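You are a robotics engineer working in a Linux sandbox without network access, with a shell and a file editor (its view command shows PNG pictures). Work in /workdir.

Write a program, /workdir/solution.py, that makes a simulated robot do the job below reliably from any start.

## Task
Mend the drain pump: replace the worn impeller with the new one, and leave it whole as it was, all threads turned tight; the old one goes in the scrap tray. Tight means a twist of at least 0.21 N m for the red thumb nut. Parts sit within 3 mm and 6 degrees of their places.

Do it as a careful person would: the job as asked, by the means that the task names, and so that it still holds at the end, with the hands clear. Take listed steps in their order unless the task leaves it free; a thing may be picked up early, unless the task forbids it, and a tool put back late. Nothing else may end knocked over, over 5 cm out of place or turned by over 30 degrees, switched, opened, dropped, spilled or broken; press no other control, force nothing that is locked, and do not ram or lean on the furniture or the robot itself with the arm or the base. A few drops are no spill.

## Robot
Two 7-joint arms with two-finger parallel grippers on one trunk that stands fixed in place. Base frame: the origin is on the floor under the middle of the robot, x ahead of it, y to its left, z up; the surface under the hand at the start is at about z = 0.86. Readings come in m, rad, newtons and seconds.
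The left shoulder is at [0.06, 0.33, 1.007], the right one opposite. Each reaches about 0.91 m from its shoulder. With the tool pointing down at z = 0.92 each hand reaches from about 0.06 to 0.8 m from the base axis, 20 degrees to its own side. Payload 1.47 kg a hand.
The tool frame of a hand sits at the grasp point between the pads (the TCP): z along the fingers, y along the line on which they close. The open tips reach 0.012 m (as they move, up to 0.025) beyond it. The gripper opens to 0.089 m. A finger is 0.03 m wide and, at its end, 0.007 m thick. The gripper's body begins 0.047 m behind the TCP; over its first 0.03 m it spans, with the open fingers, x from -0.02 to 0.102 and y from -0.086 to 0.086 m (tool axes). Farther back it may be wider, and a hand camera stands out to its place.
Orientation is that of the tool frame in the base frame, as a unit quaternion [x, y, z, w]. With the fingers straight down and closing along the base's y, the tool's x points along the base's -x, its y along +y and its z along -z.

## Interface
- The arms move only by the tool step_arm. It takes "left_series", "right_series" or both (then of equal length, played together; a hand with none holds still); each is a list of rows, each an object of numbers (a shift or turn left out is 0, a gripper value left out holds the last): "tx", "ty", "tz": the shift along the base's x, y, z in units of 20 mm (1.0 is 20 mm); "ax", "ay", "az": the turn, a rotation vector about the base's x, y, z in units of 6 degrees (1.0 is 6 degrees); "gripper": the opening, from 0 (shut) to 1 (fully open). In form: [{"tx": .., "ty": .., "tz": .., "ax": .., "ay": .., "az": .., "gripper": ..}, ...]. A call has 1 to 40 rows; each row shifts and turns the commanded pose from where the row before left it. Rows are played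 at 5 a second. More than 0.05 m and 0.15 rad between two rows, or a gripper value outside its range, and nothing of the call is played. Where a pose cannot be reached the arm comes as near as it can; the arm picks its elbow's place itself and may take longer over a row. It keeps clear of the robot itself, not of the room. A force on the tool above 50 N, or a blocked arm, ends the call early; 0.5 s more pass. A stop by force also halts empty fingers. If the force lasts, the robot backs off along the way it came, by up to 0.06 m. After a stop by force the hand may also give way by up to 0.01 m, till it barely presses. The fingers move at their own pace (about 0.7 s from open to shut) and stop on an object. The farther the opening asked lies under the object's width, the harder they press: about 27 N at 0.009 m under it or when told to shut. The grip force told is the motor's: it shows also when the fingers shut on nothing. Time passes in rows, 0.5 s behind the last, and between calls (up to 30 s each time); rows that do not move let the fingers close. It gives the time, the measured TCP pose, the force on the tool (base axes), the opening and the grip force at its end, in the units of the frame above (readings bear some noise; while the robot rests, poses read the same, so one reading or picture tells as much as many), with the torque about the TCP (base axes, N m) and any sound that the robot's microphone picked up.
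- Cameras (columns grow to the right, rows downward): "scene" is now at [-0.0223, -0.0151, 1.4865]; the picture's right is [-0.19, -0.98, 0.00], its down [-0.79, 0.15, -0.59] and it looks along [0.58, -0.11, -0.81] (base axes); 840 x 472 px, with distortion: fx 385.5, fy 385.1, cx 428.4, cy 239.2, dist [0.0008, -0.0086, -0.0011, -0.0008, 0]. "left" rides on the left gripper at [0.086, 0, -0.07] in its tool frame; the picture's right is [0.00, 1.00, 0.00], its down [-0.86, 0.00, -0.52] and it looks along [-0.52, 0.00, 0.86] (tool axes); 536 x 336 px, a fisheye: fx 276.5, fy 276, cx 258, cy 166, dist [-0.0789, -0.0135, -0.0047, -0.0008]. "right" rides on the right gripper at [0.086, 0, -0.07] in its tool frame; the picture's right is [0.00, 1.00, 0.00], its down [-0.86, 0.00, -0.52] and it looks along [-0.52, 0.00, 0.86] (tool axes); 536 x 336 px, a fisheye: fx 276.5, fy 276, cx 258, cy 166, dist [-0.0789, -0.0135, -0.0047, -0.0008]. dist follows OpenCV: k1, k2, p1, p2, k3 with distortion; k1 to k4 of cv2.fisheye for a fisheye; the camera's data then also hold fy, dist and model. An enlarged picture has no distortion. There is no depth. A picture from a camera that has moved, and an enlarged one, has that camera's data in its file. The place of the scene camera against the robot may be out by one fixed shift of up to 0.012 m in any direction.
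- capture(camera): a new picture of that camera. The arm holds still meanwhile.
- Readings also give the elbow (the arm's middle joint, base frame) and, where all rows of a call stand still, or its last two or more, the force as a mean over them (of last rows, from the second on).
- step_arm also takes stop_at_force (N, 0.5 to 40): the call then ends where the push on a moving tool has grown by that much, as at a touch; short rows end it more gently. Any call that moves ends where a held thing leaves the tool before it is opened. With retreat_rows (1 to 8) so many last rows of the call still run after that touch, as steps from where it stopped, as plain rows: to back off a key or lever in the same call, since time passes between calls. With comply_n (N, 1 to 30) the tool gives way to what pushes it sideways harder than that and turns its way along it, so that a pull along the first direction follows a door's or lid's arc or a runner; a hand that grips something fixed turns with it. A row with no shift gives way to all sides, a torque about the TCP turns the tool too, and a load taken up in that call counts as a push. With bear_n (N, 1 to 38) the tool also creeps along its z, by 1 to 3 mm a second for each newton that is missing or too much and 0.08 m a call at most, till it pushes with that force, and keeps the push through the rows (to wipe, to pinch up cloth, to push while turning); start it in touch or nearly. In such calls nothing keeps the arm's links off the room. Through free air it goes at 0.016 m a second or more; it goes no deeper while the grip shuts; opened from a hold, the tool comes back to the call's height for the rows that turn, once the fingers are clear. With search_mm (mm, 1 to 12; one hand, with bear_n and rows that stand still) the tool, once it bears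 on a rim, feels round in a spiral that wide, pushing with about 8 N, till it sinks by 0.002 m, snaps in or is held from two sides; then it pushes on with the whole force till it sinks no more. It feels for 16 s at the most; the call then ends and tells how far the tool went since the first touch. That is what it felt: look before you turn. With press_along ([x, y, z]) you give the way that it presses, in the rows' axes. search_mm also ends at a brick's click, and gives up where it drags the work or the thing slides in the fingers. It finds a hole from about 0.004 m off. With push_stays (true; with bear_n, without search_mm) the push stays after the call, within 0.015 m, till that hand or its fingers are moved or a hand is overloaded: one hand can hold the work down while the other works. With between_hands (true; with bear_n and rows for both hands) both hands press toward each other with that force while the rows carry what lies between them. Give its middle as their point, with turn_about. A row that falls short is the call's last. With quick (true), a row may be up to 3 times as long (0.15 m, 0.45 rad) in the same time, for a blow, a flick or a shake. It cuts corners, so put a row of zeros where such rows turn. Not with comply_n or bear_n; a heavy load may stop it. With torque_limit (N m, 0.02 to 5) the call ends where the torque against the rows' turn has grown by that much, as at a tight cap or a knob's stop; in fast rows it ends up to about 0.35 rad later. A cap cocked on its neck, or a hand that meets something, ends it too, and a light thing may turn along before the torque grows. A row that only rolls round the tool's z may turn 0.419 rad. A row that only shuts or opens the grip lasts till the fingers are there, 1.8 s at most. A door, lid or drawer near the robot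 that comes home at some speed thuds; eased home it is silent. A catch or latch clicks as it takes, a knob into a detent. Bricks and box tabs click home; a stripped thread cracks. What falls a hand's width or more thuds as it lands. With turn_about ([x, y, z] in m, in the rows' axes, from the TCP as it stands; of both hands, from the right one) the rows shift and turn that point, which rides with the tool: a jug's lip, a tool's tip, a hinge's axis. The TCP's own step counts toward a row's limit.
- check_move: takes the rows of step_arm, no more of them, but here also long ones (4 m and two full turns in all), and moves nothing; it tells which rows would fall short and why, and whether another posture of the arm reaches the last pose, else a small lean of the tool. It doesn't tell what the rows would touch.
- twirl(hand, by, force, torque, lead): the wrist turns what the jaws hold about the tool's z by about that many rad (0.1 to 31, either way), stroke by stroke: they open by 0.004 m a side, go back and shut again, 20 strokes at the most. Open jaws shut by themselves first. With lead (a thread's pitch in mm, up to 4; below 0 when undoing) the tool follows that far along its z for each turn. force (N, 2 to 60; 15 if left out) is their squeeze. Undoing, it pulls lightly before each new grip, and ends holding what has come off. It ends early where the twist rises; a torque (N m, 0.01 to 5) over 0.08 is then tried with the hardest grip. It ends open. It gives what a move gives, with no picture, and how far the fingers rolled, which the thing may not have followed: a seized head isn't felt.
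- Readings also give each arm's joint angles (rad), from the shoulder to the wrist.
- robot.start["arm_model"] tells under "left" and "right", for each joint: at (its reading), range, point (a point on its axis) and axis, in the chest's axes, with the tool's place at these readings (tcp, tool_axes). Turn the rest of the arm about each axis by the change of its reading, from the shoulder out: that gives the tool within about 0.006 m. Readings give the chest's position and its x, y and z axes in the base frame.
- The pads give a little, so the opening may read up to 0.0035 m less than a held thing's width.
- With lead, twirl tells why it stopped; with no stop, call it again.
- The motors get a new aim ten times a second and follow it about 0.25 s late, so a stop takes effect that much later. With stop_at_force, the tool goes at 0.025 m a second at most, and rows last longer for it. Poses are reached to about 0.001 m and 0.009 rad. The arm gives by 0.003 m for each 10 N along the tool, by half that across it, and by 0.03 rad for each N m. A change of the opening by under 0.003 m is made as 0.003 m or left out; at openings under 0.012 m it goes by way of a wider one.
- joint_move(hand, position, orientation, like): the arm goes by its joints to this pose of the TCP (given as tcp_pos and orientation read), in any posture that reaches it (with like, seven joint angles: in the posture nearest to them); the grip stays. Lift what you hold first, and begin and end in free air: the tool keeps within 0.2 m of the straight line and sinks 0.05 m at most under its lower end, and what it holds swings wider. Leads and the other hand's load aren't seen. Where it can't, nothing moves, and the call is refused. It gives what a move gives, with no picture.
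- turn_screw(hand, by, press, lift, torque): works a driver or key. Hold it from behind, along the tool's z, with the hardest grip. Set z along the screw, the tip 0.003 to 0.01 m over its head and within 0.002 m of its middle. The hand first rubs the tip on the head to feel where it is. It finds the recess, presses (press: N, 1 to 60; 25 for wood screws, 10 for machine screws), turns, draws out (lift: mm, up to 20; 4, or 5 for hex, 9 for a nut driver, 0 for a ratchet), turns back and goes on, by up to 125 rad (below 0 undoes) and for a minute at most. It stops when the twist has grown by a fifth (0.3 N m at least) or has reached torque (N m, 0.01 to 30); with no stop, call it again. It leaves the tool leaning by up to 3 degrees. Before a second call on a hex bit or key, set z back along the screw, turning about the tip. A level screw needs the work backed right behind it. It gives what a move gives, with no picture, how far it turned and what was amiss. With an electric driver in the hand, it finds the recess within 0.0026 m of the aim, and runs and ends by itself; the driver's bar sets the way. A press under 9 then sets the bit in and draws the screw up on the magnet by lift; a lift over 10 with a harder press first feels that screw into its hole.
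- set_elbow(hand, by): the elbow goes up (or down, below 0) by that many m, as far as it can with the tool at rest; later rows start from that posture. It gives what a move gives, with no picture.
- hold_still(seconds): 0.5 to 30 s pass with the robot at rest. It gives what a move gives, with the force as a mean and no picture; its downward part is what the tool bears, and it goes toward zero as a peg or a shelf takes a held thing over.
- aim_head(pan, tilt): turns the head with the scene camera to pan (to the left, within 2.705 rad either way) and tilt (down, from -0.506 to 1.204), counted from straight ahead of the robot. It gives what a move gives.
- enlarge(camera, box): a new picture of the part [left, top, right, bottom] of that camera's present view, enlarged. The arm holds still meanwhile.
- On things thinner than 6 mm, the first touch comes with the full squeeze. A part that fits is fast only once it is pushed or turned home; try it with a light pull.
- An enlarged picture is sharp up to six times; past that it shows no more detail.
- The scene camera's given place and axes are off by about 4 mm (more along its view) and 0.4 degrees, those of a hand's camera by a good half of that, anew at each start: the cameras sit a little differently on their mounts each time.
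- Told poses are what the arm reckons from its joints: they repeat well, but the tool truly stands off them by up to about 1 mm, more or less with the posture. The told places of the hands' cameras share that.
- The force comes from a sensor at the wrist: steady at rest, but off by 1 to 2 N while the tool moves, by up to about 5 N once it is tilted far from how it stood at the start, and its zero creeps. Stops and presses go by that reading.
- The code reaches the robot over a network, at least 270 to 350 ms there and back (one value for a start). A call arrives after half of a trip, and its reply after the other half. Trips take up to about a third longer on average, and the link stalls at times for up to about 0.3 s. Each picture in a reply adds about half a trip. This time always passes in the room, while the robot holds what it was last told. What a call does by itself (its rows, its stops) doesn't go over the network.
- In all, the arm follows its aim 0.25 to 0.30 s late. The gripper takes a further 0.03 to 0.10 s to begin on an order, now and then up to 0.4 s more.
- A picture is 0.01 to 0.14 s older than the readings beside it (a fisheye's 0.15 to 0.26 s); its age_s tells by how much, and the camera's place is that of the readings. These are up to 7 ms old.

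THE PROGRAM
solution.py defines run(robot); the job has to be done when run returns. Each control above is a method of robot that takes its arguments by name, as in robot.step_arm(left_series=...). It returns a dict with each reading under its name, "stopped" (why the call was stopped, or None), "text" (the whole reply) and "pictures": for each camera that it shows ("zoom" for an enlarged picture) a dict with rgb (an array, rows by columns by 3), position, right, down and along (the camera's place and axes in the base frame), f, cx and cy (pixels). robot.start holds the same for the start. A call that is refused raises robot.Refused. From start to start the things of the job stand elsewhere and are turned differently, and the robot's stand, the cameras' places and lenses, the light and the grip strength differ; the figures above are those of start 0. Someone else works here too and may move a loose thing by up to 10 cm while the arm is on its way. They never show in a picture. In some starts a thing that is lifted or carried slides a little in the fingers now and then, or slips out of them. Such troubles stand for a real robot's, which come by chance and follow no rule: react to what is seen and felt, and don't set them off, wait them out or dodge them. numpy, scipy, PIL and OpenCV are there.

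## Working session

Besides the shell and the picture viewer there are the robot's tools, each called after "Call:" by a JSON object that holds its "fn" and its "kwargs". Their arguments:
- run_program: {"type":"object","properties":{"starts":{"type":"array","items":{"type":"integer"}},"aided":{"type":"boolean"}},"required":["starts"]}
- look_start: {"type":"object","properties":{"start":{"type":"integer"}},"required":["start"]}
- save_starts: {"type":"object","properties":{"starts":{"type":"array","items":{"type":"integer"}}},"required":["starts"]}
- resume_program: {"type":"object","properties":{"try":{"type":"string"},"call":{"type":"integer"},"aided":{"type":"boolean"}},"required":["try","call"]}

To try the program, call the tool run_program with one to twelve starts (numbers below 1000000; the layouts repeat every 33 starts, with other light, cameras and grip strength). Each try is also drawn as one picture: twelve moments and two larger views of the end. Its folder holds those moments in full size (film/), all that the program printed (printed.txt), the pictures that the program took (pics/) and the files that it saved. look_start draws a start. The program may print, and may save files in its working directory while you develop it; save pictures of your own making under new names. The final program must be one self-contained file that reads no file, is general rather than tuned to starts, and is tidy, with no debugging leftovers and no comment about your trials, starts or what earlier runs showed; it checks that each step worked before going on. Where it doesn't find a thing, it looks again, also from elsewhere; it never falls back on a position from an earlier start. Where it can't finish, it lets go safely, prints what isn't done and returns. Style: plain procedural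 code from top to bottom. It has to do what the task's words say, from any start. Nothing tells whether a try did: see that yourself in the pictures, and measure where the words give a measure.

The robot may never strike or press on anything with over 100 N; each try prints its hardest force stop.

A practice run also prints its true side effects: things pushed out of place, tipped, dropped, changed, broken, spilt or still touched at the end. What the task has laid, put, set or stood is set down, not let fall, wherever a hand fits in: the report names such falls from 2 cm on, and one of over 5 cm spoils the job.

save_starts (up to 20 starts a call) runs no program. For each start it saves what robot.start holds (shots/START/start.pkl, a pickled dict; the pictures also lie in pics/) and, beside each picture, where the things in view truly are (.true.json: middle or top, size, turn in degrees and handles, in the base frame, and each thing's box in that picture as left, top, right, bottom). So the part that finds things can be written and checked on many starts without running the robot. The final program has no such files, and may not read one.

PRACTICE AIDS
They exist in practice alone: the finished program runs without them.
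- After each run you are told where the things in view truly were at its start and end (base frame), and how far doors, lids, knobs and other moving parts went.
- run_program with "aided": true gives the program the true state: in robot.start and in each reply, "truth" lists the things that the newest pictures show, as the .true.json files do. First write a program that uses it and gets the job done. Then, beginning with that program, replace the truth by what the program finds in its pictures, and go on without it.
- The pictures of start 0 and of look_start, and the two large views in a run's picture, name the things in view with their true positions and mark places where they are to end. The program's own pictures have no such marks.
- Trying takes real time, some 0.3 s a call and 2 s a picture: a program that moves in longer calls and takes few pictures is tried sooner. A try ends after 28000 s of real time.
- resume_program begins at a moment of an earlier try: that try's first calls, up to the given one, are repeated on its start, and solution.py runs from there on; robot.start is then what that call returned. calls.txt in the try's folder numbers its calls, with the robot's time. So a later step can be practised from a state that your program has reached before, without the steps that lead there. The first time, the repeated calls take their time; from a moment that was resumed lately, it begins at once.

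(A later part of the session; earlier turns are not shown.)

View /workdir/tmp/a.png

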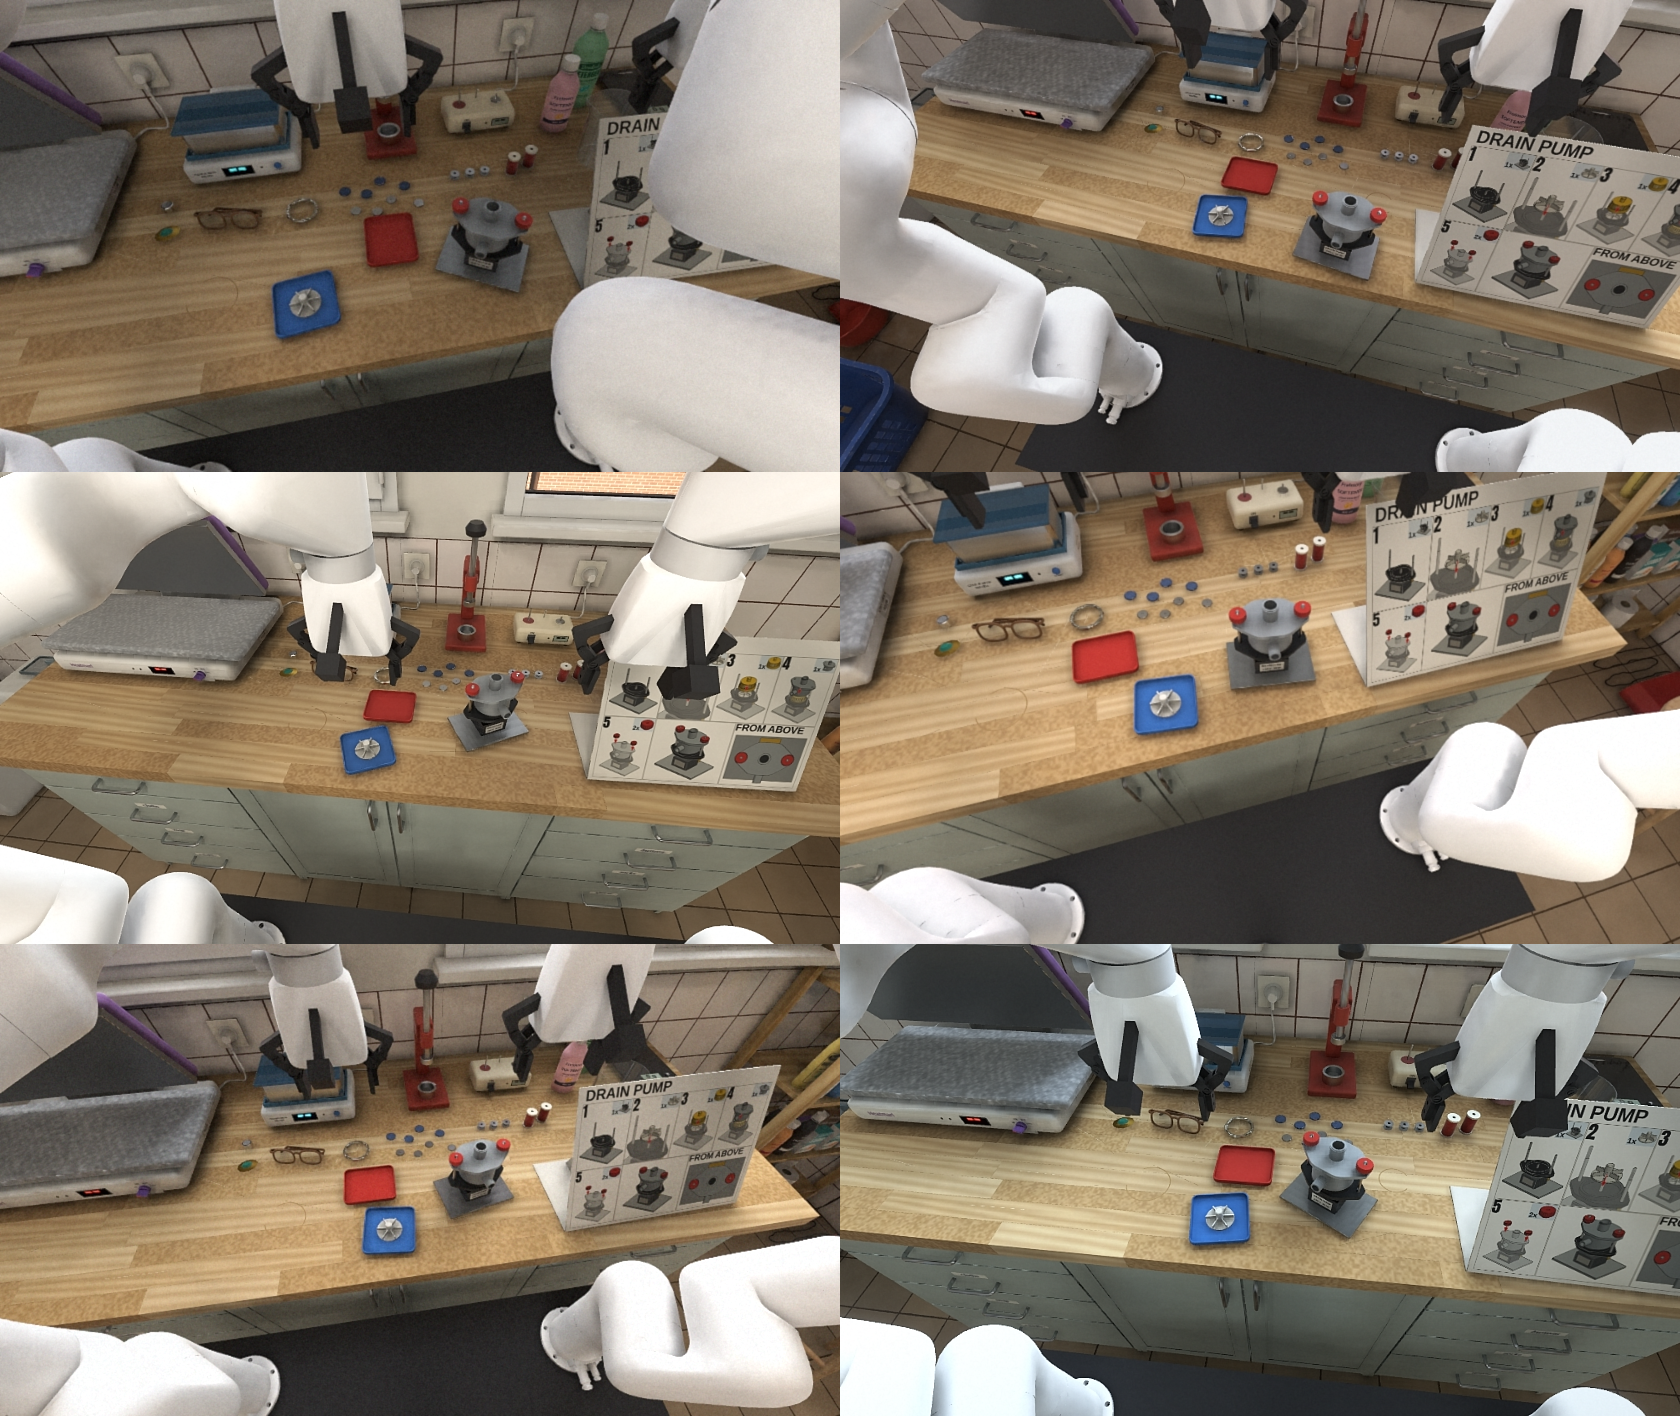

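```bash
cd /workdir && cat > solution.py <<'E'
import numpy as np
def run(robot):
    r=robot.capture(camera='scene')
    print(r['text'])
    print([a for a in dir(robot) if not a.startswith('_')])
    for box in ([570,110,790,290],[575,135,680,215],[665,125,775,205],[565,200,680,290],[655,185,770,275],[425,180,525,280],[355,255,425,320]):
        r=robot.enlarge(camera='scene',box=box)
        p=r['pictures']['zoom']
        print({k:(v if k!='rgb' else v.shape) for k,v in p.items()})
    print(r['text'])
    print(r.get('truth'))
E
```

```text
(no output)
```

Call:
{"fn": "run_program", "kwargs": {"starts": [4], "aided": true}}

```text
start 4: the program ran to its end; ended at 4 s after 8 calls; force stops 0; side effects: none; picture: runs/003_start4/film.png
truly, at the start (base frame, m): drain pump motor middle [0.386, -0.179, 0.934], turned -77.0 degrees; new impeller middle [0.308, 0.022, 0.877], turned 84.0 degrees; pump cover middle [0.375, -0.181, 0.976], turned -77.0 degrees; red thumb nut middle [0.374, -0.127, 0.995], turned -77.0 degrees; red thumb nut middle [0.397, -0.231, 0.995], turned -77.0 degrees; drain scrap top [0.435, 0.06, 0.864], turned 90.0 degrees; scrap tray middle [0.435, 0.06, 0.866], turned 90.0 degrees; spares dish middle [0.308, 0.022, 0.866], turned 84.0 degrees; silver bangle middle [0.55, 0.09, 0.864], turned 90.0 degrees; button back middle [0.529, -0.021, 0.862], turned 90.0 degrees; button back middle [0.518, -0.066, 0.862], turned 90.0 degrees; folded glasses middle [0.55, 0.23, 0.881], turned -100.0 degrees; cloth button shell middle [0.588, -0.002, 0.862], turned 90.0 degrees; cloth button shell middle [0.572, -0.048, 0.862], turned 90.0 degrees; button press ram middle [0.73, -0.12, 1.123], slid to -0.0 (shut 0.0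, open 0.092); button back middle [0.547, -0.099, 0.862], turned 90.0 degrees
truly, at the end (base frame, m): drain pump motor middle [0.386, -0.179, 0.934], turned -77.0 degrees; new impeller middle [0.308, 0.022, 0.877], turned 84.0 degrees; pump cover middle [0.375, -0.181, 0.976], turned -77.0 degrees; red thumb nut middle [0.374, -0.127, 0.995], turned -77.0 degrees; red thumb nut middle [0.397, -0.231, 0.995], turned -77.0 degrees; drain scrap top [0.435, 0.06, 0.864], turned 90.0 degrees; scrap tray middle [0.435, 0.06, 0.866], turned 90.0 degrees; spares dish middle [0.308, 0.022, 0.866], turned 84.0 degrees; silver bangle middle [0.55, 0.09, 0.864], turned 90.0 degrees; button back middle [0.529, -0.021, 0.862], turned 90.0 degrees; button back middle [0.518, -0.066, 0.862], turned 90.0 degrees; folded glasses middle [0.55, 0.23, 0.881], turned -100.0 degrees; cloth button shell middle [0.588, -0.002, 0.862], turned 90.0 degrees; cloth button shell middle [0.572, -0.048, 0.862], turned 90.0 degrees; button press ram middle [0.73, -0.12, 1.123], slid to -0.0 (shut 0.0, open 0.092); button back middle [0.547, -0.099, 0.862], turned 90.0 degrees
truly, parts that move: button press ram slides from 0 (shut) to 92 (open) mm: -0 at the start, -0 to -0 on the way, -0 at the end
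: array([-0.8014,  0.1144, -0.587 ]), 'along': array([ 0.5811, -0.0829, -0.8096]), 'f': 2335.7, 'cx': 699.6, 'cy': -115.4, 'age_s': 0.05, 'rgb': (475, 840, 3)}
7.29 times; it has an f, cx and cy of its own
[{'name': 'drain pump motor', 'centre': [0.386, -0.179, 0.934], 'size': [0.16, 0.11, 0.148], 'yaw': -77.0, 'tilt': 0, 'foot_top_z': [0.86, 1.008]}, {'name': 'new impeller', 'centre': [0.308, 0.022, 0.877], 'size': [0.054, 0.054, 0.026], 'yaw': 84.0, 'tilt': 0, 'foot_top_z': [0.864, 0.89]}, {'name': 'pump cover', 'centre': [0.375, -0.181, 0.976], 'size': [0.128, 0.102, 0.076], 'yaw': -77.0, 'tilt': 0, 'foot_top_z': [0.938, 1.014]}, {'name': 'red thumb nut', 'centre': [0.374, -0.127, 0.995], 'size': [0.028, 0.028, 0.016], 'yaw': -77.0, 'tilt': 0, 'foot_top_z': [0.987, 1.003]}, {'name': 'red thumb nut', 'centre': [0.397, -0.231, 0.995], 'size': [0.028, 0.028, 0.016], 'yaw': -77.0, 'tilt': 0, 'foot_top_z': [0.987, 1.003]}, {'name': 'drain scrap', 'top': [0.435, 0.06, 0.864], 'size': [0.114, 0.094], 'yaw': 90.0}, {'name': 'scrap tray', 'centre': [0.435, 0.06, 0.866], 'size': [0.12, 0.1, 0.012], 'yaw': 90.0, 'tilt': 0, 'foot_top_z': [0.86, 0.872]}, {'name': 'spares dish', 'centre': [0.308, 0.022, 0.866], 'size': [0.11, 0.11, 0.012], 'yaw': 84.0, 'tilt': 0, 'foot_top_z': [0.86, 0.872]}, {'name': 'silver bangle', 'centre': [0.55, 0.09, 0.864], 'size': [0.074, 0.074, 0.011], 'yaw': 90.0, 'tilt': 0, 'foot_top_z': [0.858, 0.87]}, {'name': 'button back', 'centre': [0.529, -0.021, 0.862], 'size': [0.023, 0.023, 0.004], 'yaw': 90.0, 'tilt': 0, 'foot_top_z': [0.86, 0.864]}, {'name': 'button back', 'centre': [0.518, -0.066, 0.862], 'size': [0.023, 0.023, 0.004], 'yaw': 90.0, 'tilt': 0, 'foot_top_z': [0.86, 0.864]}, {'name': 'folded glasses', 'centre': [0.55, 0.23, 0.881], 'size': [0.138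, 0.05, 0.041], 'yaw': -100.0, 'tilt': 0, 'foot_top_z': [0.86, 0.901]}, {'name': 'cloth button shell', 'centre': [0.588, -0.002, 0.862], 'size': [0.027, 0.027, 0.005], 'yaw': 90.0, 'tilt': 0, 'foot_top_z': [0.86, 0.865]}, {'name': 'cloth button shell', 'centre': [0.572, -0.048, 0.862], 'size': [0.027, 0.027, 0.005], 'yaw': 90.0, 'tilt': 0, 'foot_top_z': [0.86, 0.865]}, {'name': 'button press ram', 'centre': [0.73, -0.12, 1.123], 'handles': [[0.73, -0.12, 1.198]], 'moves': 'slides', 'axis': [0.0, 0.0, -1.0], 'now': -0.0, 'shut_open': [0.0, 0.092]}, {'name': 'button back', 'centre': [0.547, -0.099, 0.862], 'size': [0.023, 0.023, 0.004], 'yaw': 90.0, 'tilt': 0, 'foot_top_z': [0.86, 0.864]}]
```

```bash
cd /workdir && ls -R runs/003_start4 | head -60; head -c 2500 runs/003_start4/printed.txt; cat runs/003_start4/calls.txt
```

```text
runs/003_start4:
calls.txt
film
film.png
pics
printed.txt
solution.py

runs/003_start4/film:
00_0s.png
01_0s.png
02_0s.png
03_0s.png
04_0s.png
05_0s.png
06_0s.png
07_0s.png
08_0s.png
09_4s.png
10_4s.png
11_4s.png

runs/003_start4/pics:
000_left.json
000_left.png
000_right.json
000_right.png
000_scene.json
000_scene.png
001_scene.json
001_scene.png
002_zoom.json
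002_zoom.png
003_zoom.json
003_zoom.png
004_zoom.json
004_zoom.png
005_zoom.json
005_zoom.png
006_zoom.json
006_zoom.png
007_zoom.json
007_zoom.png
008_zoom.json
008_zoom.png
taken
['Refused', 'start']
{'position': array([-0.022 , -0.0114,  1.4861]), 'right': array([-0.1413, -0.99  ,  0.    ]), 'down': array([-0.8014,  0.1144, -0.587 ]), 'along': array([ 0.5811, -0.083 , -0.8096]), 'f': 828.4, 'cx': -240.2, 'cy': 339.3, 'age_s': 0.028, 'rgb': (475, 840, 3)}
{'position': array([-0.022 , -0.0114,  1.4861]), 'right': array([-0.1413, -0.99  ,  0.    ]), 'down': array([-0.8015,  0.1144, -0.587 ]), 'along': array([ 0.5811, -0.0829, -0.8096]), 'f': 1889.3, 'cx': -758.2, 'cy': 616.4, 'age_s': 0.026, 'rgb': (475, 840, 3)}
{'position': array([-0.022 , -0.0114,  1.4861]), 'right': array([-0.1413, -0.99  ,  0.    ]), 'down': array([-0.8014,  0.1144, -0.587 ]), 'along': array([ 0.5811, -0.0829, -0.8096]), 'f': 1867.1, 'cx': -1298.1, 'cy': 673.4, 'age_s': 0.047, 'rgb': (475, 840, 3)}
{'position': array([-0.022 , -0.0114,  1.4861]), 'right': array([-0.1413, -0.99  ,  0.    ]), 'down': array([-0.8015,  0.1144, -0.587 ]), 'along': array([ 0.5811, -0.0829, -0.8096]), 'f': 1679.0, 'cx': -600.8, 'cy': 205.3, 'age_s': 0.035, 'rgb': (475, 840, 3)}
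{'position': array([-0.022 , -0.0114,  1.4861]), 'right': array([-0.1413, -0.99  ,  0.    ]), 'down': array([-0.8014,  0.1144, -0.587 ]), 'along': array([ 0.5811, -0.0829, -0.8096]), 'f': 1666.1, 'cx': -1071.7, 'cy': 283.2, 'age_s': 0.053, 'rgb': (475, 840, 3)}
{'position': array([-0.022 , -0.0114,  1.4861]), 'right': array([-0.1413, -0.99  ,  0.    ]), 'down': array([-0.8015,  0.1144, -0.587 ]), 'along': array([ 0.5811, -0.0829, -0.8096]), 'f': 1517.3, 'cx': 199.1, 'cy': 280.6, 'age_s': 0.038, 'rgb': (475, 840, 3)}
{'position': array([-0.022 , -0.0114,  1.4861]), 'right': array([-0.1413, -0.99  ,  0.    ]), 'down': array([-0.8014,  0.1144, -0.587 ]), 'along': array([ 0.5811, -0.0829, -0.8096]), 'f': 2335.7, 'cx': 699.6, 'cy': -115.4, 'age_s': 0.05, 'rgb': (475, 840, 3)}
7.29 times; it has an f, cx and cy of its own
[{'name': 'drain pump motor', 'centre': [0.386, -0.179, 0.934], 'size': [0.16, 0.11, 0.148], 'yaw': -77.0, 'tilt': 0, 'foot_top_z': [0.86, 1.008]}, {'name': 'new impeller', 'centre': [0.308, 0.022, 0.877], 'size': [0.054, 0.054, 0.026], 'yaw': 84.0, 'tilt': 0, 'foot_top_z': [0.864, 0.89]}, {'name': 'pump cover', 'centre': [0.375, -0.181, 0.976], 'size': [0.128, 0.102, 0.076], 'yaw': -77.0, 'tilt': 0, 'foot_top_z': [0.938, 1.014]}, {'name': 'red thumb nut', 'centre': [0.374, -0.127, 0.995], 'size': [0.028, 0.028, 0.016], 'yaw': -77.0, 'tilt': 0, 'foot_top_z': [0.987, 1.003]}, {'name': 'red thumb1 0.2 s capture
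2 0.7 s enlarge
3 1.2 s enlarge
4 1.8 s enlarge
5 2.3 s enlarge
6 2.8 s enlarge
7 3.4 s enlarge
8 3.9 s enlarge
```

View /workdir/runs/003_start4/pics/002_zoom.png

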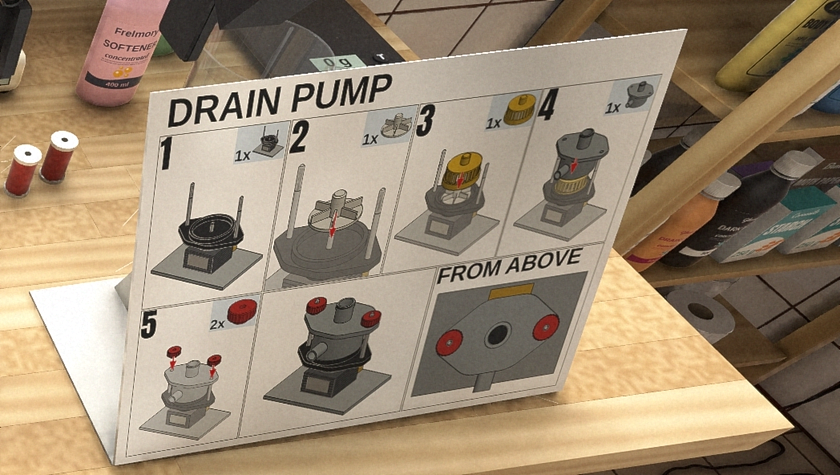

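```bash
cd /workdir && python3 -c "
import cv2,numpy as np
ims=[cv2.imread(f'runs/003_start4/pics/00{s}_zoom.png') for s in [3,4,5,6,7,8]]
cv2.imwrite('tmp/a.png',np.vstack([np.hstack(ims[i:i+2]) for i in (0,2,4)]))
"
```

```text
(no output)
```

View /workdir/tmp/a.png

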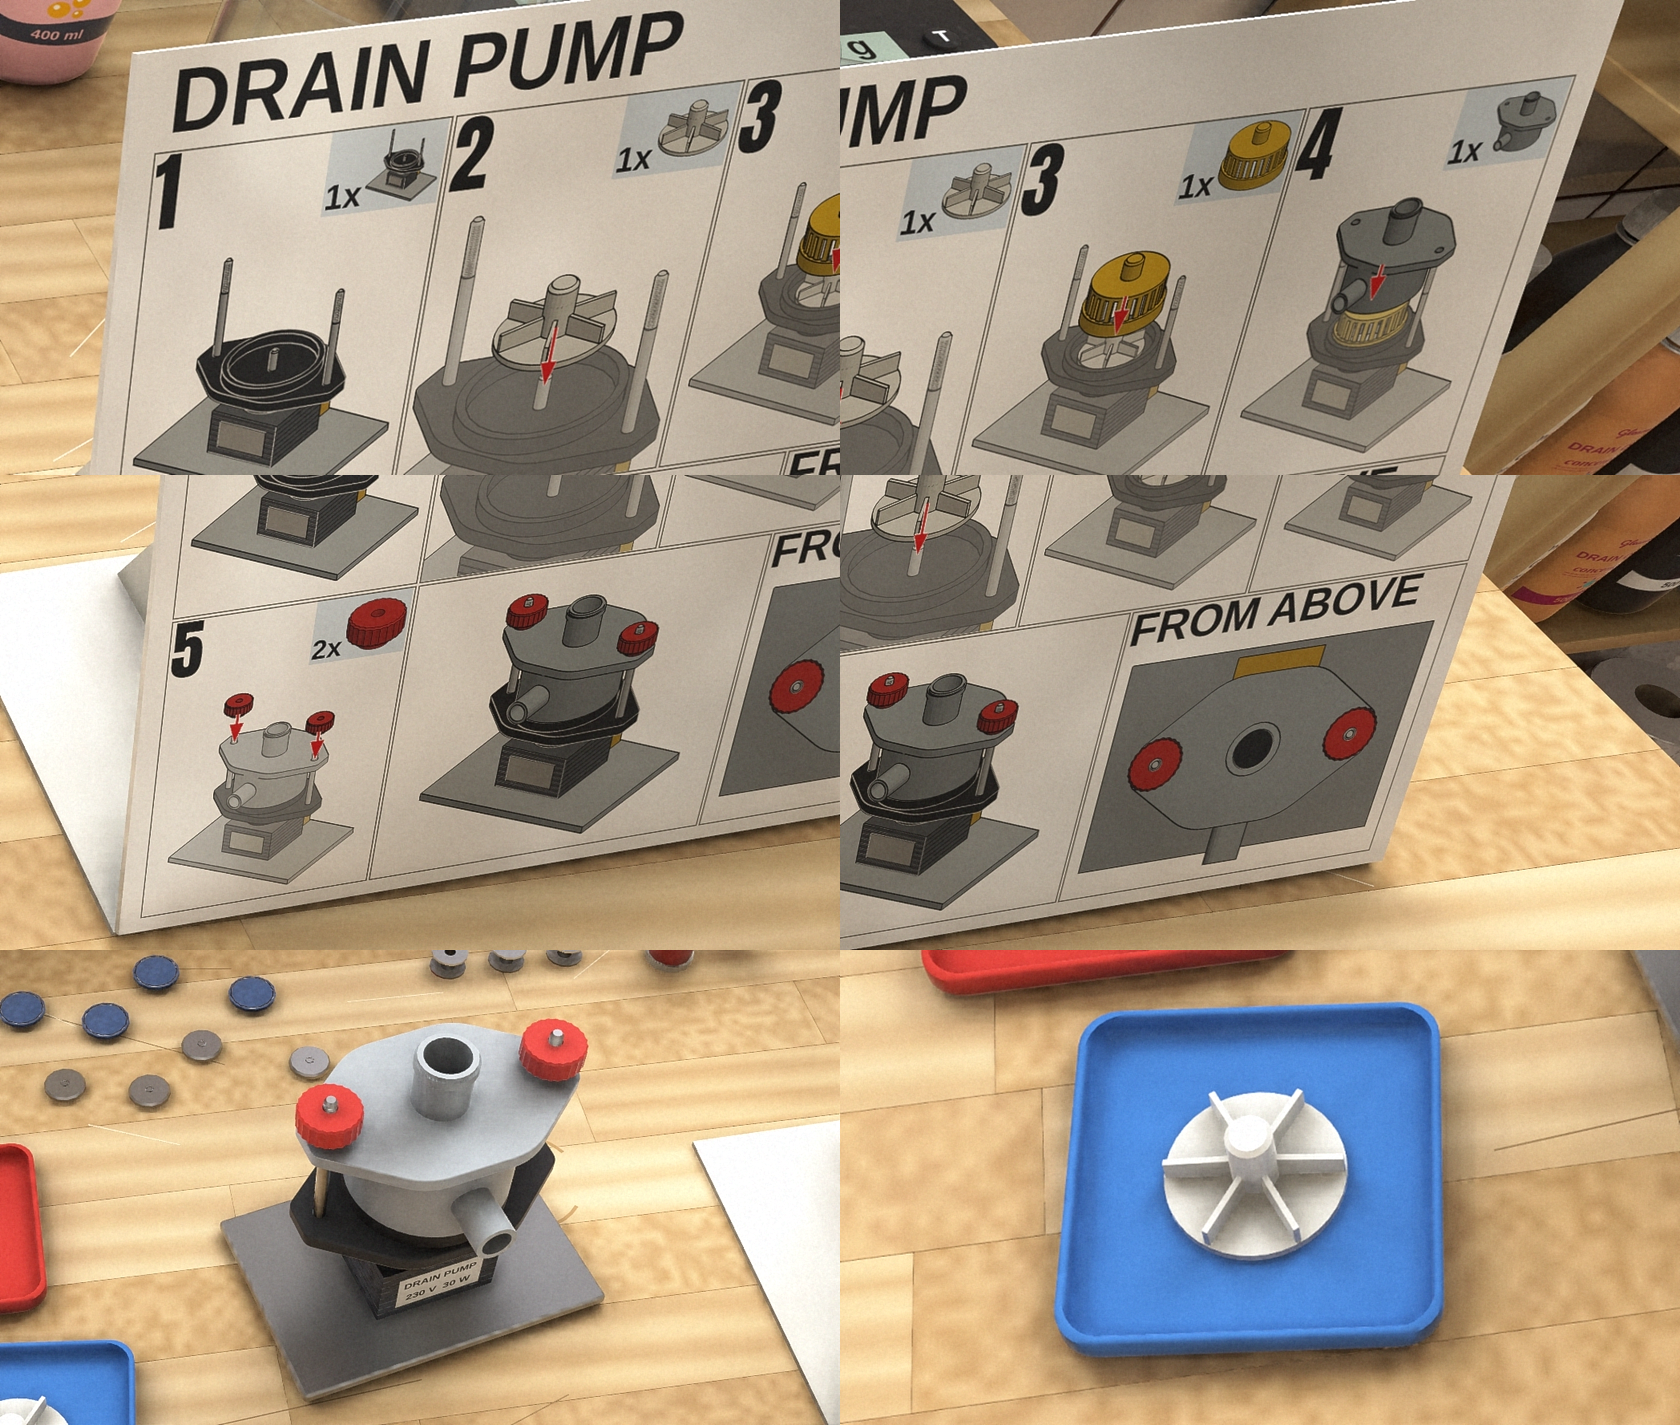

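```bash
cd /workdir && cat > tmp/geo.py <<'E'
import numpy as np, cv2, json, pickle
def project(p,X):
    X=np.asarray(X,float); d=X-np.asarray(p['position'])
    x=d@np.asarray(p['right']); y=d@np.asarray(p['down']); z=d@np.asarray(p['along'])
    zz=np.maximum(z,1e-6); a=x/zz; b=y/zz
    m=p.get('model'); k=p.get('dist')
    if m=='fisheye':
        r=np.hypot(x,y)+1e-12; t=np.arctan2(r,z); td=t*(1+k[0]*t**2+k[1]*t**4+k[2]*t**6+k[3]*t**8)
        a=x/r*td; b=y/r*td
    elif m=='radial':
        r2=a*a+b*b; s=1+k[0]*r2+k[1]*r2**2+k[4]*r2**3
        a,b=a*s+2*k[2]*a*b+k[3]*(r2+2*a*a), b*s+k[2]*(r2+2*b*b)+2*k[3]*a*b
    return np.stack([p['f']*a+p['cx'],p.get('fy',p['f'])*b+p['cy']],-1)
def ortho(p,z,x0,x1,y0,y1,res):
    xs=np.arange(x1,x0,-res); ys=np.arange(y1,y0,-res)
    X,Y=np.meshgrid(xs,ys,indexing='ij')
    uv=project(p,np.stack([X,Y,np.full_like(X,z)],-1)).astype(np.float32)
    return cv2.remap(p['rgb'],uv[...,0],uv[...,1],cv2.INTER_LINEAR)
def loadpic(path):
    p=json.load(open(path+'.json')); p['rgb']=cv2.imread(path+'.png')[...,::-1].copy()
    for k in ('position','right','down','along'): p[k]=np.array(p[k])
    return p
E
python3 -c "
import sys; sys.path.insert(0,'tmp')
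from geo import *
ims=[]
for s in range(0,30):
    d=pickle.load(open(f'shots/{s}/start.pkl','rb'))
    im=ortho(d['pictures']['scene'],0.86,0.1,0.75,-0.5,0.5,0.0028)[...,::-1].copy()
    cv2.putText(im,str(s),(5,20),0,0.7,(0,255,255),2)
    ims.append(im)
cv2.imwrite('tmp/a.png',np.vstack([np.hstack(ims[i:i+5]) for i in range(0,30,5)]))
"
```

```text
(no output)
```

View /workdir/tmp/a.png

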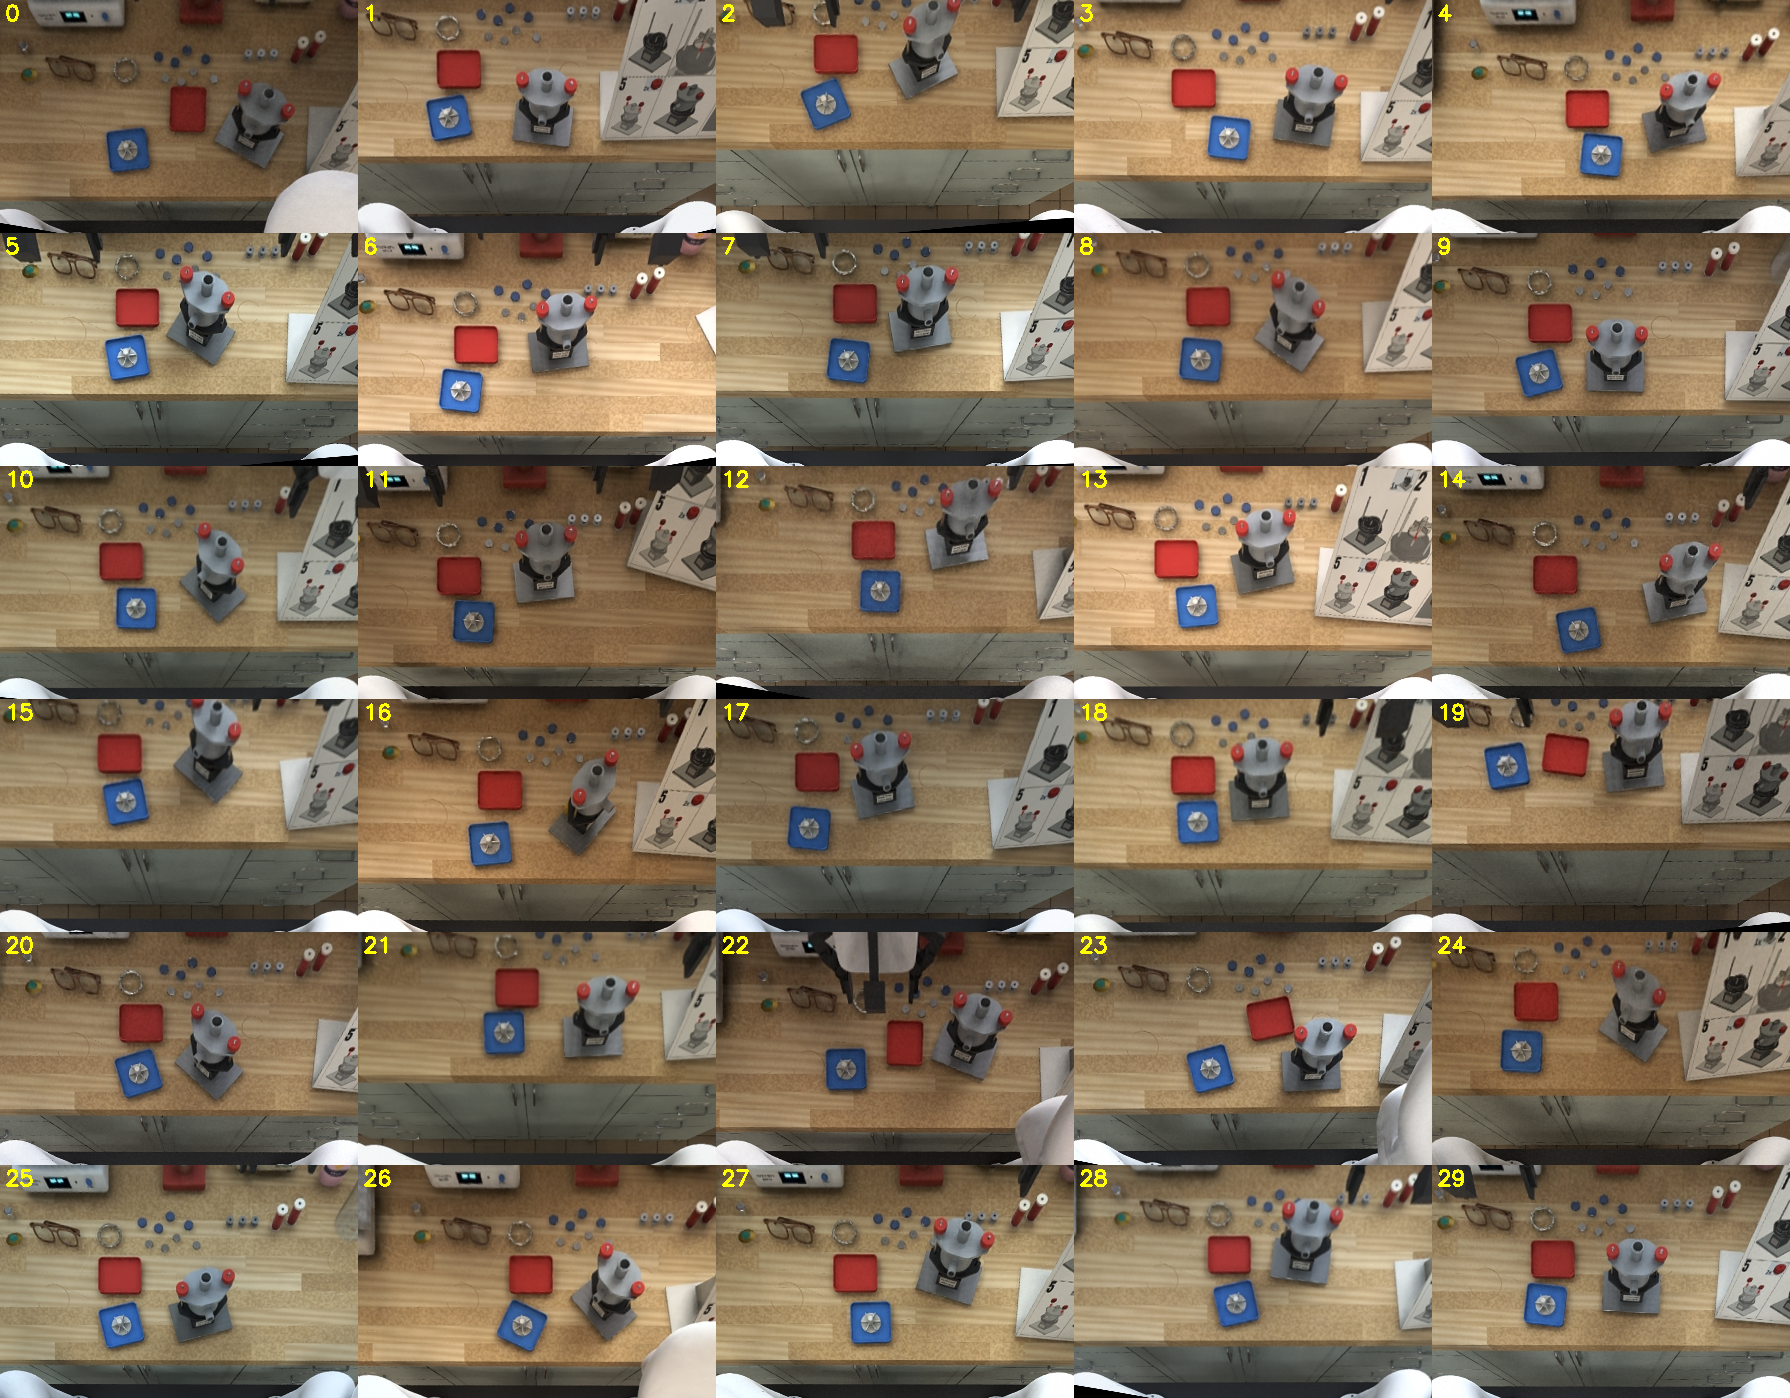

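```bash
cd /workdir && mkdir -p dev && cat > dev/base.py <<'E'
import math, time, pickle
import numpy as np
import cv2
from scipy.spatial.transform import Rotation as Rot

S = {}

def note(r):
    S['last'] = r
    return r

def pose(hand):
    r = S['last']
    return np.array(r[hand + '_tcp_pos']), Rot.from_quat(r[hand + '_orientation'])

def down(yaw):
    return Rot.from_euler('z', yaw) * Rot.from_quat([0, 1, 0, 0])

def yaw_of(R):
    x = R.apply([-1, 0, 0])
    return math.atan2(x[1], x[0])

def mkrows(d, rv, n, grip=None):
    row = dict(tx=d[0] / n / .02, ty=d[1] / n / .02, tz=d[2] / n / .02,
               ax=math.degrees(rv[0]) / n / 6, ay=math.degrees(rv[1]) / n / 6, az=math.degrees(rv[2]) / n / 6)
    row = {k: float(v) for k, v in row.items()}
    if grip is not None:
        row['gripper'] = float(grip)
    return [dict(row) for _ in range(n)]

def brief(r, hand, tag=''):
    p, R = np.array(r[hand + '_tcp_pos']), Rot.from_quat(r[hand + '_orientation'])
    print(f"{tag} t={r['time']:.1f} p={np.round(p,4)} yaw={math.degrees(yaw_of(R)):.1f} F={r[hand+'_contact_force']} T={r[hand+'_ft_torque']} gap={r[hand+'_finger_gap']} gf={r[hand+'_grasp_force']} stop={r['stopped']}")

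def goto(robot, hand, p=None, yaw=None, grip=None, step=.03, R=None, hold=0, **kw):
    p0, R0 = pose(hand)
    p = p0 if p is None else np.array(p, float)
    if R is None:
        R = down(yaw_of(R0) if yaw is None else yaw)
    rv = (R * R0.inv()).as_rotvec()
    n = max(1, math.ceil(np.linalg.norm(p - p0) / step), math.ceil(np.linalg.norm(rv) / .14))
    rows = mkrows(p - p0, rv, n, grip) + [{'tx': 0.} for _ in range(hold)]
    for i in range(0, len(rows), 40):
        r = note(robot.step_arm(**{hand + '_series': rows[i:i + 40]}, **kw))
    return r

def grip(robot, hand, g):
    return note(robot.step_arm(**{hand + '_series': [{'gripper': float(g)}]}))

def truth(r, name):
    return [t for t in r['truth'] if t['name'] == name]

def extra(r):
    return '\n'.join(l for l in r['text'].split('\n') if not l.startswith(('left_', 'right_', 'chest', 'head', 'time')))
E
cat > dev/e1.py <<'E'
def run(robot):
    note(robot.start)
    m = truth(robot.start, 'drain pump motor')[0]
    c = np.array(m['centre']); 
    nuts = truth(robot.start, 'red thumb nut')
    r = goto(robot, 'left', pose('left')[0] + [0, .2, 0])
    print(r['text']); print(list(r['pictures']))
    r = goto(robot, 'right', [c[0], c[1], 1.08], 0)
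    brief(r, 'right')
    print(list(r['pictures']))
    robot.capture(camera='right')
    robot.enlarge(camera='right', box=[130, 80, 400, 260])
    n = np.array(nuts[1]['centre'])
    r = goto(robot, 'right', [n[0], n[1], 1.05], 0, grip=.5)
    brief(r, 'right')
    robot.capture(camera='right')
    robot.enlarge(camera='right', box=[200, 140, 320, 240])
    r = grip(robot, 'right', 0); brief(r, 'right')
    robot.capture(camera='right')
    robot.enlarge(camera='scene', box=[400, 60, 560, 260])
    r = goto(robot, 'left', [c[0]-.02, c[1] + .25, 1.0], R=Rot.from_euler('x', -60, degrees=True) * down(math.pi/2))
    brief(r, 'left')
    robot.capture(camera='left')
E
cat dev/base.py dev/e1.py > solution.py
```

```text
(no output)
```

Call:
{"fn": "run_program", "kwargs": {"starts": [4], "aided": true}}

```text
start 4: the program ran to its end; ended at 15 s after 12 calls; force stops 0; side effects: none; picture: runs/004_start4/film.png
truly, at the start (base frame, m): drain pump motor middle [0.386, -0.179, 0.934], turned -77.0 degrees; new impeller middle [0.308, 0.022, 0.877], turned 84.0 degrees; pump cover middle [0.375, -0.181, 0.976], turned -77.0 degrees; red thumb nut middle [0.374, -0.127, 0.995], turned -77.0 degrees; red thumb nut middle [0.397, -0.231, 0.995], turned -77.0 degrees; drain scrap top [0.435, 0.06, 0.864], turned 90.0 degrees; scrap tray middle [0.435, 0.06, 0.866], turned 90.0 degrees; spares dish middle [0.308, 0.022, 0.866], turned 84.0 degrees; silver bangle middle [0.55, 0.09, 0.864], turned 90.0 degrees; button back middle [0.529, -0.021, 0.862], turned 90.0 degrees; button back middle [0.518, -0.066, 0.862], turned 90.0 degrees; folded glasses middle [0.55, 0.23, 0.881], turned -100.0 degrees; cloth button shell middle [0.588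, -0.002, 0.862], turned 90.0 degrees; cloth button shell middle [0.572, -0.048, 0.862], turned 90.0 degrees; button press ram middle [0.73, -0.12, 1.123], slid to -0.0 (shut 0.0, open 0.092); button back middle [0.547, -0.099, 0.862], turned 90.0 degrees
truly, at the end (base frame, m): drain pump motor middle [0.386, -0.179, 0.934], turned -77.0 degrees; new impeller middle [0.308, 0.022, 0.877], turned 84.0 degrees; pump cover middle [0.375, -0.181, 0.976], turned -77.0 degrees; red thumb nut middle [0.374, -0.127, 0.995], turned -77.0 degrees; red thumb nut middle [0.397, -0.231, 0.995], turned -77.0 degrees; drain scrap top [0.435, 0.06, 0.864], turned 90.0 degrees; scrap tray middle [0.435, 0.06, 0.866], turned 90.0 degrees; spares dish middle [0.308, 0.022, 0.866], turned 84.0 degrees; silver bangle middle [0.55, 0.09, 0.864], turned 90.0 degrees; button back middle [0.529, -0.021, 0.862], turned 90.0 degrees; button back middle [0.526, -0.156, 0.862], turned 90.0 degrees; button back middle [0.518, -0.066, 0.862], turned 90.0 degrees; folded glasses middle [0.55, 0.23, 0.881], turned -100.0 degrees; empty bobbin middle [0.59, -0.25, 0.866], turned 90.0 degrees; cloth button shell middle [0.588, -0.002, 0.862], turned 90.0 degrees; empty bobbin middle [0.59, -0.285, 0.866], turned 90.0 degrees
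truly, parts that move: button press ram slides from 0 (shut) to 92 (open) mm: -0 at the start, -0 to -0 on the way, -0 at the end; ultrasonic cleaner lid turns from 0 (shut) to 100 (open) degrees: -0 at the start, -0 to -0 on the way, -0 at the end; ultrasonic cleaner start button slides from 0 (shut) to 3 (open) mm: -0 at the start, -0 to -0 on the way, -0 at the end; ironing press dial turns from 0 (shut) to 150 (open) degrees: 0 at the start, 0 to 0 on the way, 0 at the end
time: 2.2
left_tcp_pos: [0.3863, 0.2603, 1.1831]
left_orientation: [0.0, 1.0, -0.001, 0.0]
left_contact_force: [0.4, 0.2, 0.0]
left_ft_torque: [-0.03, 0.06, 0.01]
left_finger_gap: 0.0888
left_grasp_force: 0.0
left_joint angles: [0.487, -0.417, -0.194, 1.81, -0.077, 1.74, -2.843]
left_elbow: [0.002, 0.3719, 1.2959]
right_tcp_pos: [0.3139, -0.2339, 1.2372]
right_orientation: [-0.001, 1.0, 0.001, 0.0]
right_contact_force: [0.0, 0.2, 0.4]
right_ft_torque: [-0.04, 0.0, 0.0]
right_finger_gap: 0.0888
right_grasp_force: 0.1
right_joint angles: [1.19, -0.606, -0.426, 1.696, -0.26, 1.991, -2.417]
right_elbow: [0.033, -0.456, 1.2751]
left joints allow a turn about the tool's z of: [0.349, -6.283]
chest position: [0.0, -0.0001, 1.0071]
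chest axes: [[1.0, 0.0, 0.0], [0.0, 1.0, 0.0], [0.0, 0.0, 1.0]]
head pan, tilt: [-0.141, 0.944]
[]
 t=4.5 p=[ 0.3857 -0.1791  1.0798] yaw=0.1 F=[0.1, 0.4, 0.2] T=[-0.05, 0.02, 0.0] gap=0.0888 gf=0.1 stop=None
[]
 t=7.0 p=[ 0.3967 -0.2308  1.0492] yaw=-0.3 F=[0.3, 0.5, 0.1] T=[-0.07, 0.03, 0.0] gap=0.0439 gf=0.1 stop=None
 t=9.6 p=[ 0.397  -0.2312  1.0497] yaw=-0.3 F=[0.3, 0.6, 0.1] T=[-0.09, 0.05, 0.0] gap=0.0 gf=22.6 stop=None
 t=14.4 p=[0.3665 0.0713 1.    ] yaw=90.2 F=[-1.8, -0.9, -0.2] T=[0.0, -0.1, 0.2] gap=0.0888 gf=0.2 stop=None
```

```bash
cd /workdir && cat > tmp/mont.py <<'E'
import sys,cv2,numpy as np,glob
# usage: mont.py cols width files...
cols=int(sys.argv[1]); w=int(sys.argv[2]); ims=[]
for f in sys.argv[3:]:
    im=cv2.imread(f); h=int(w*0.627); s=min(w/im.shape[1],h/im.shape[0])
    im=cv2.resize(im,None,fx=s,fy=s,interpolation=cv2.INTER_AREA if s<1 else cv2.INTER_CUBIC)
    c=np.zeros((h,w,3),np.uint8); c[:im.shape[0],:im.shape[1]]=im[:h,:w]
    cv2.putText(c,f.split('/')[-1][:-4],(3,14),0,0.45,(0,255,255),1); ims.append(c)
while len(ims)%cols: ims.append(np.zeros_like(ims[0]))
cv2.imwrite('/workdir/tmp/a.png',np.vstack([np.hstack(ims[i:i+cols]) for i in range(0,len(ims),cols)]))
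E
ls runs/004_start4/pics; cat runs/004_start4/calls.txt; python3 tmp/mont.py 3 600 $(ls runs/004_start4/pics/*.png | grep -v /000_)
```

```text
000_left.json
000_left.png
000_right.json
000_right.png
000_scene.json
000_scene.png
003_right.json
003_right.png
004_zoom.json
004_zoom.png
007_right.json
007_right.png
008_zoom.json
008_zoom.png
010_right.json
010_right.png
011_zoom.json
011_zoom.png
014_left.json
014_left.png
1 2.2 s step_arm
2 4.5 s step_arm
3 4.8 s capture
4 5.3 s enlarge
5 7.0 s step_arm
6 7.4 s capture
7 7.9 s enlarge
8 9.6 s step_arm
9 9.9 s capture
10 10.5 s enlarge
11 14.4 s step_arm
12 14.8 s capture
```

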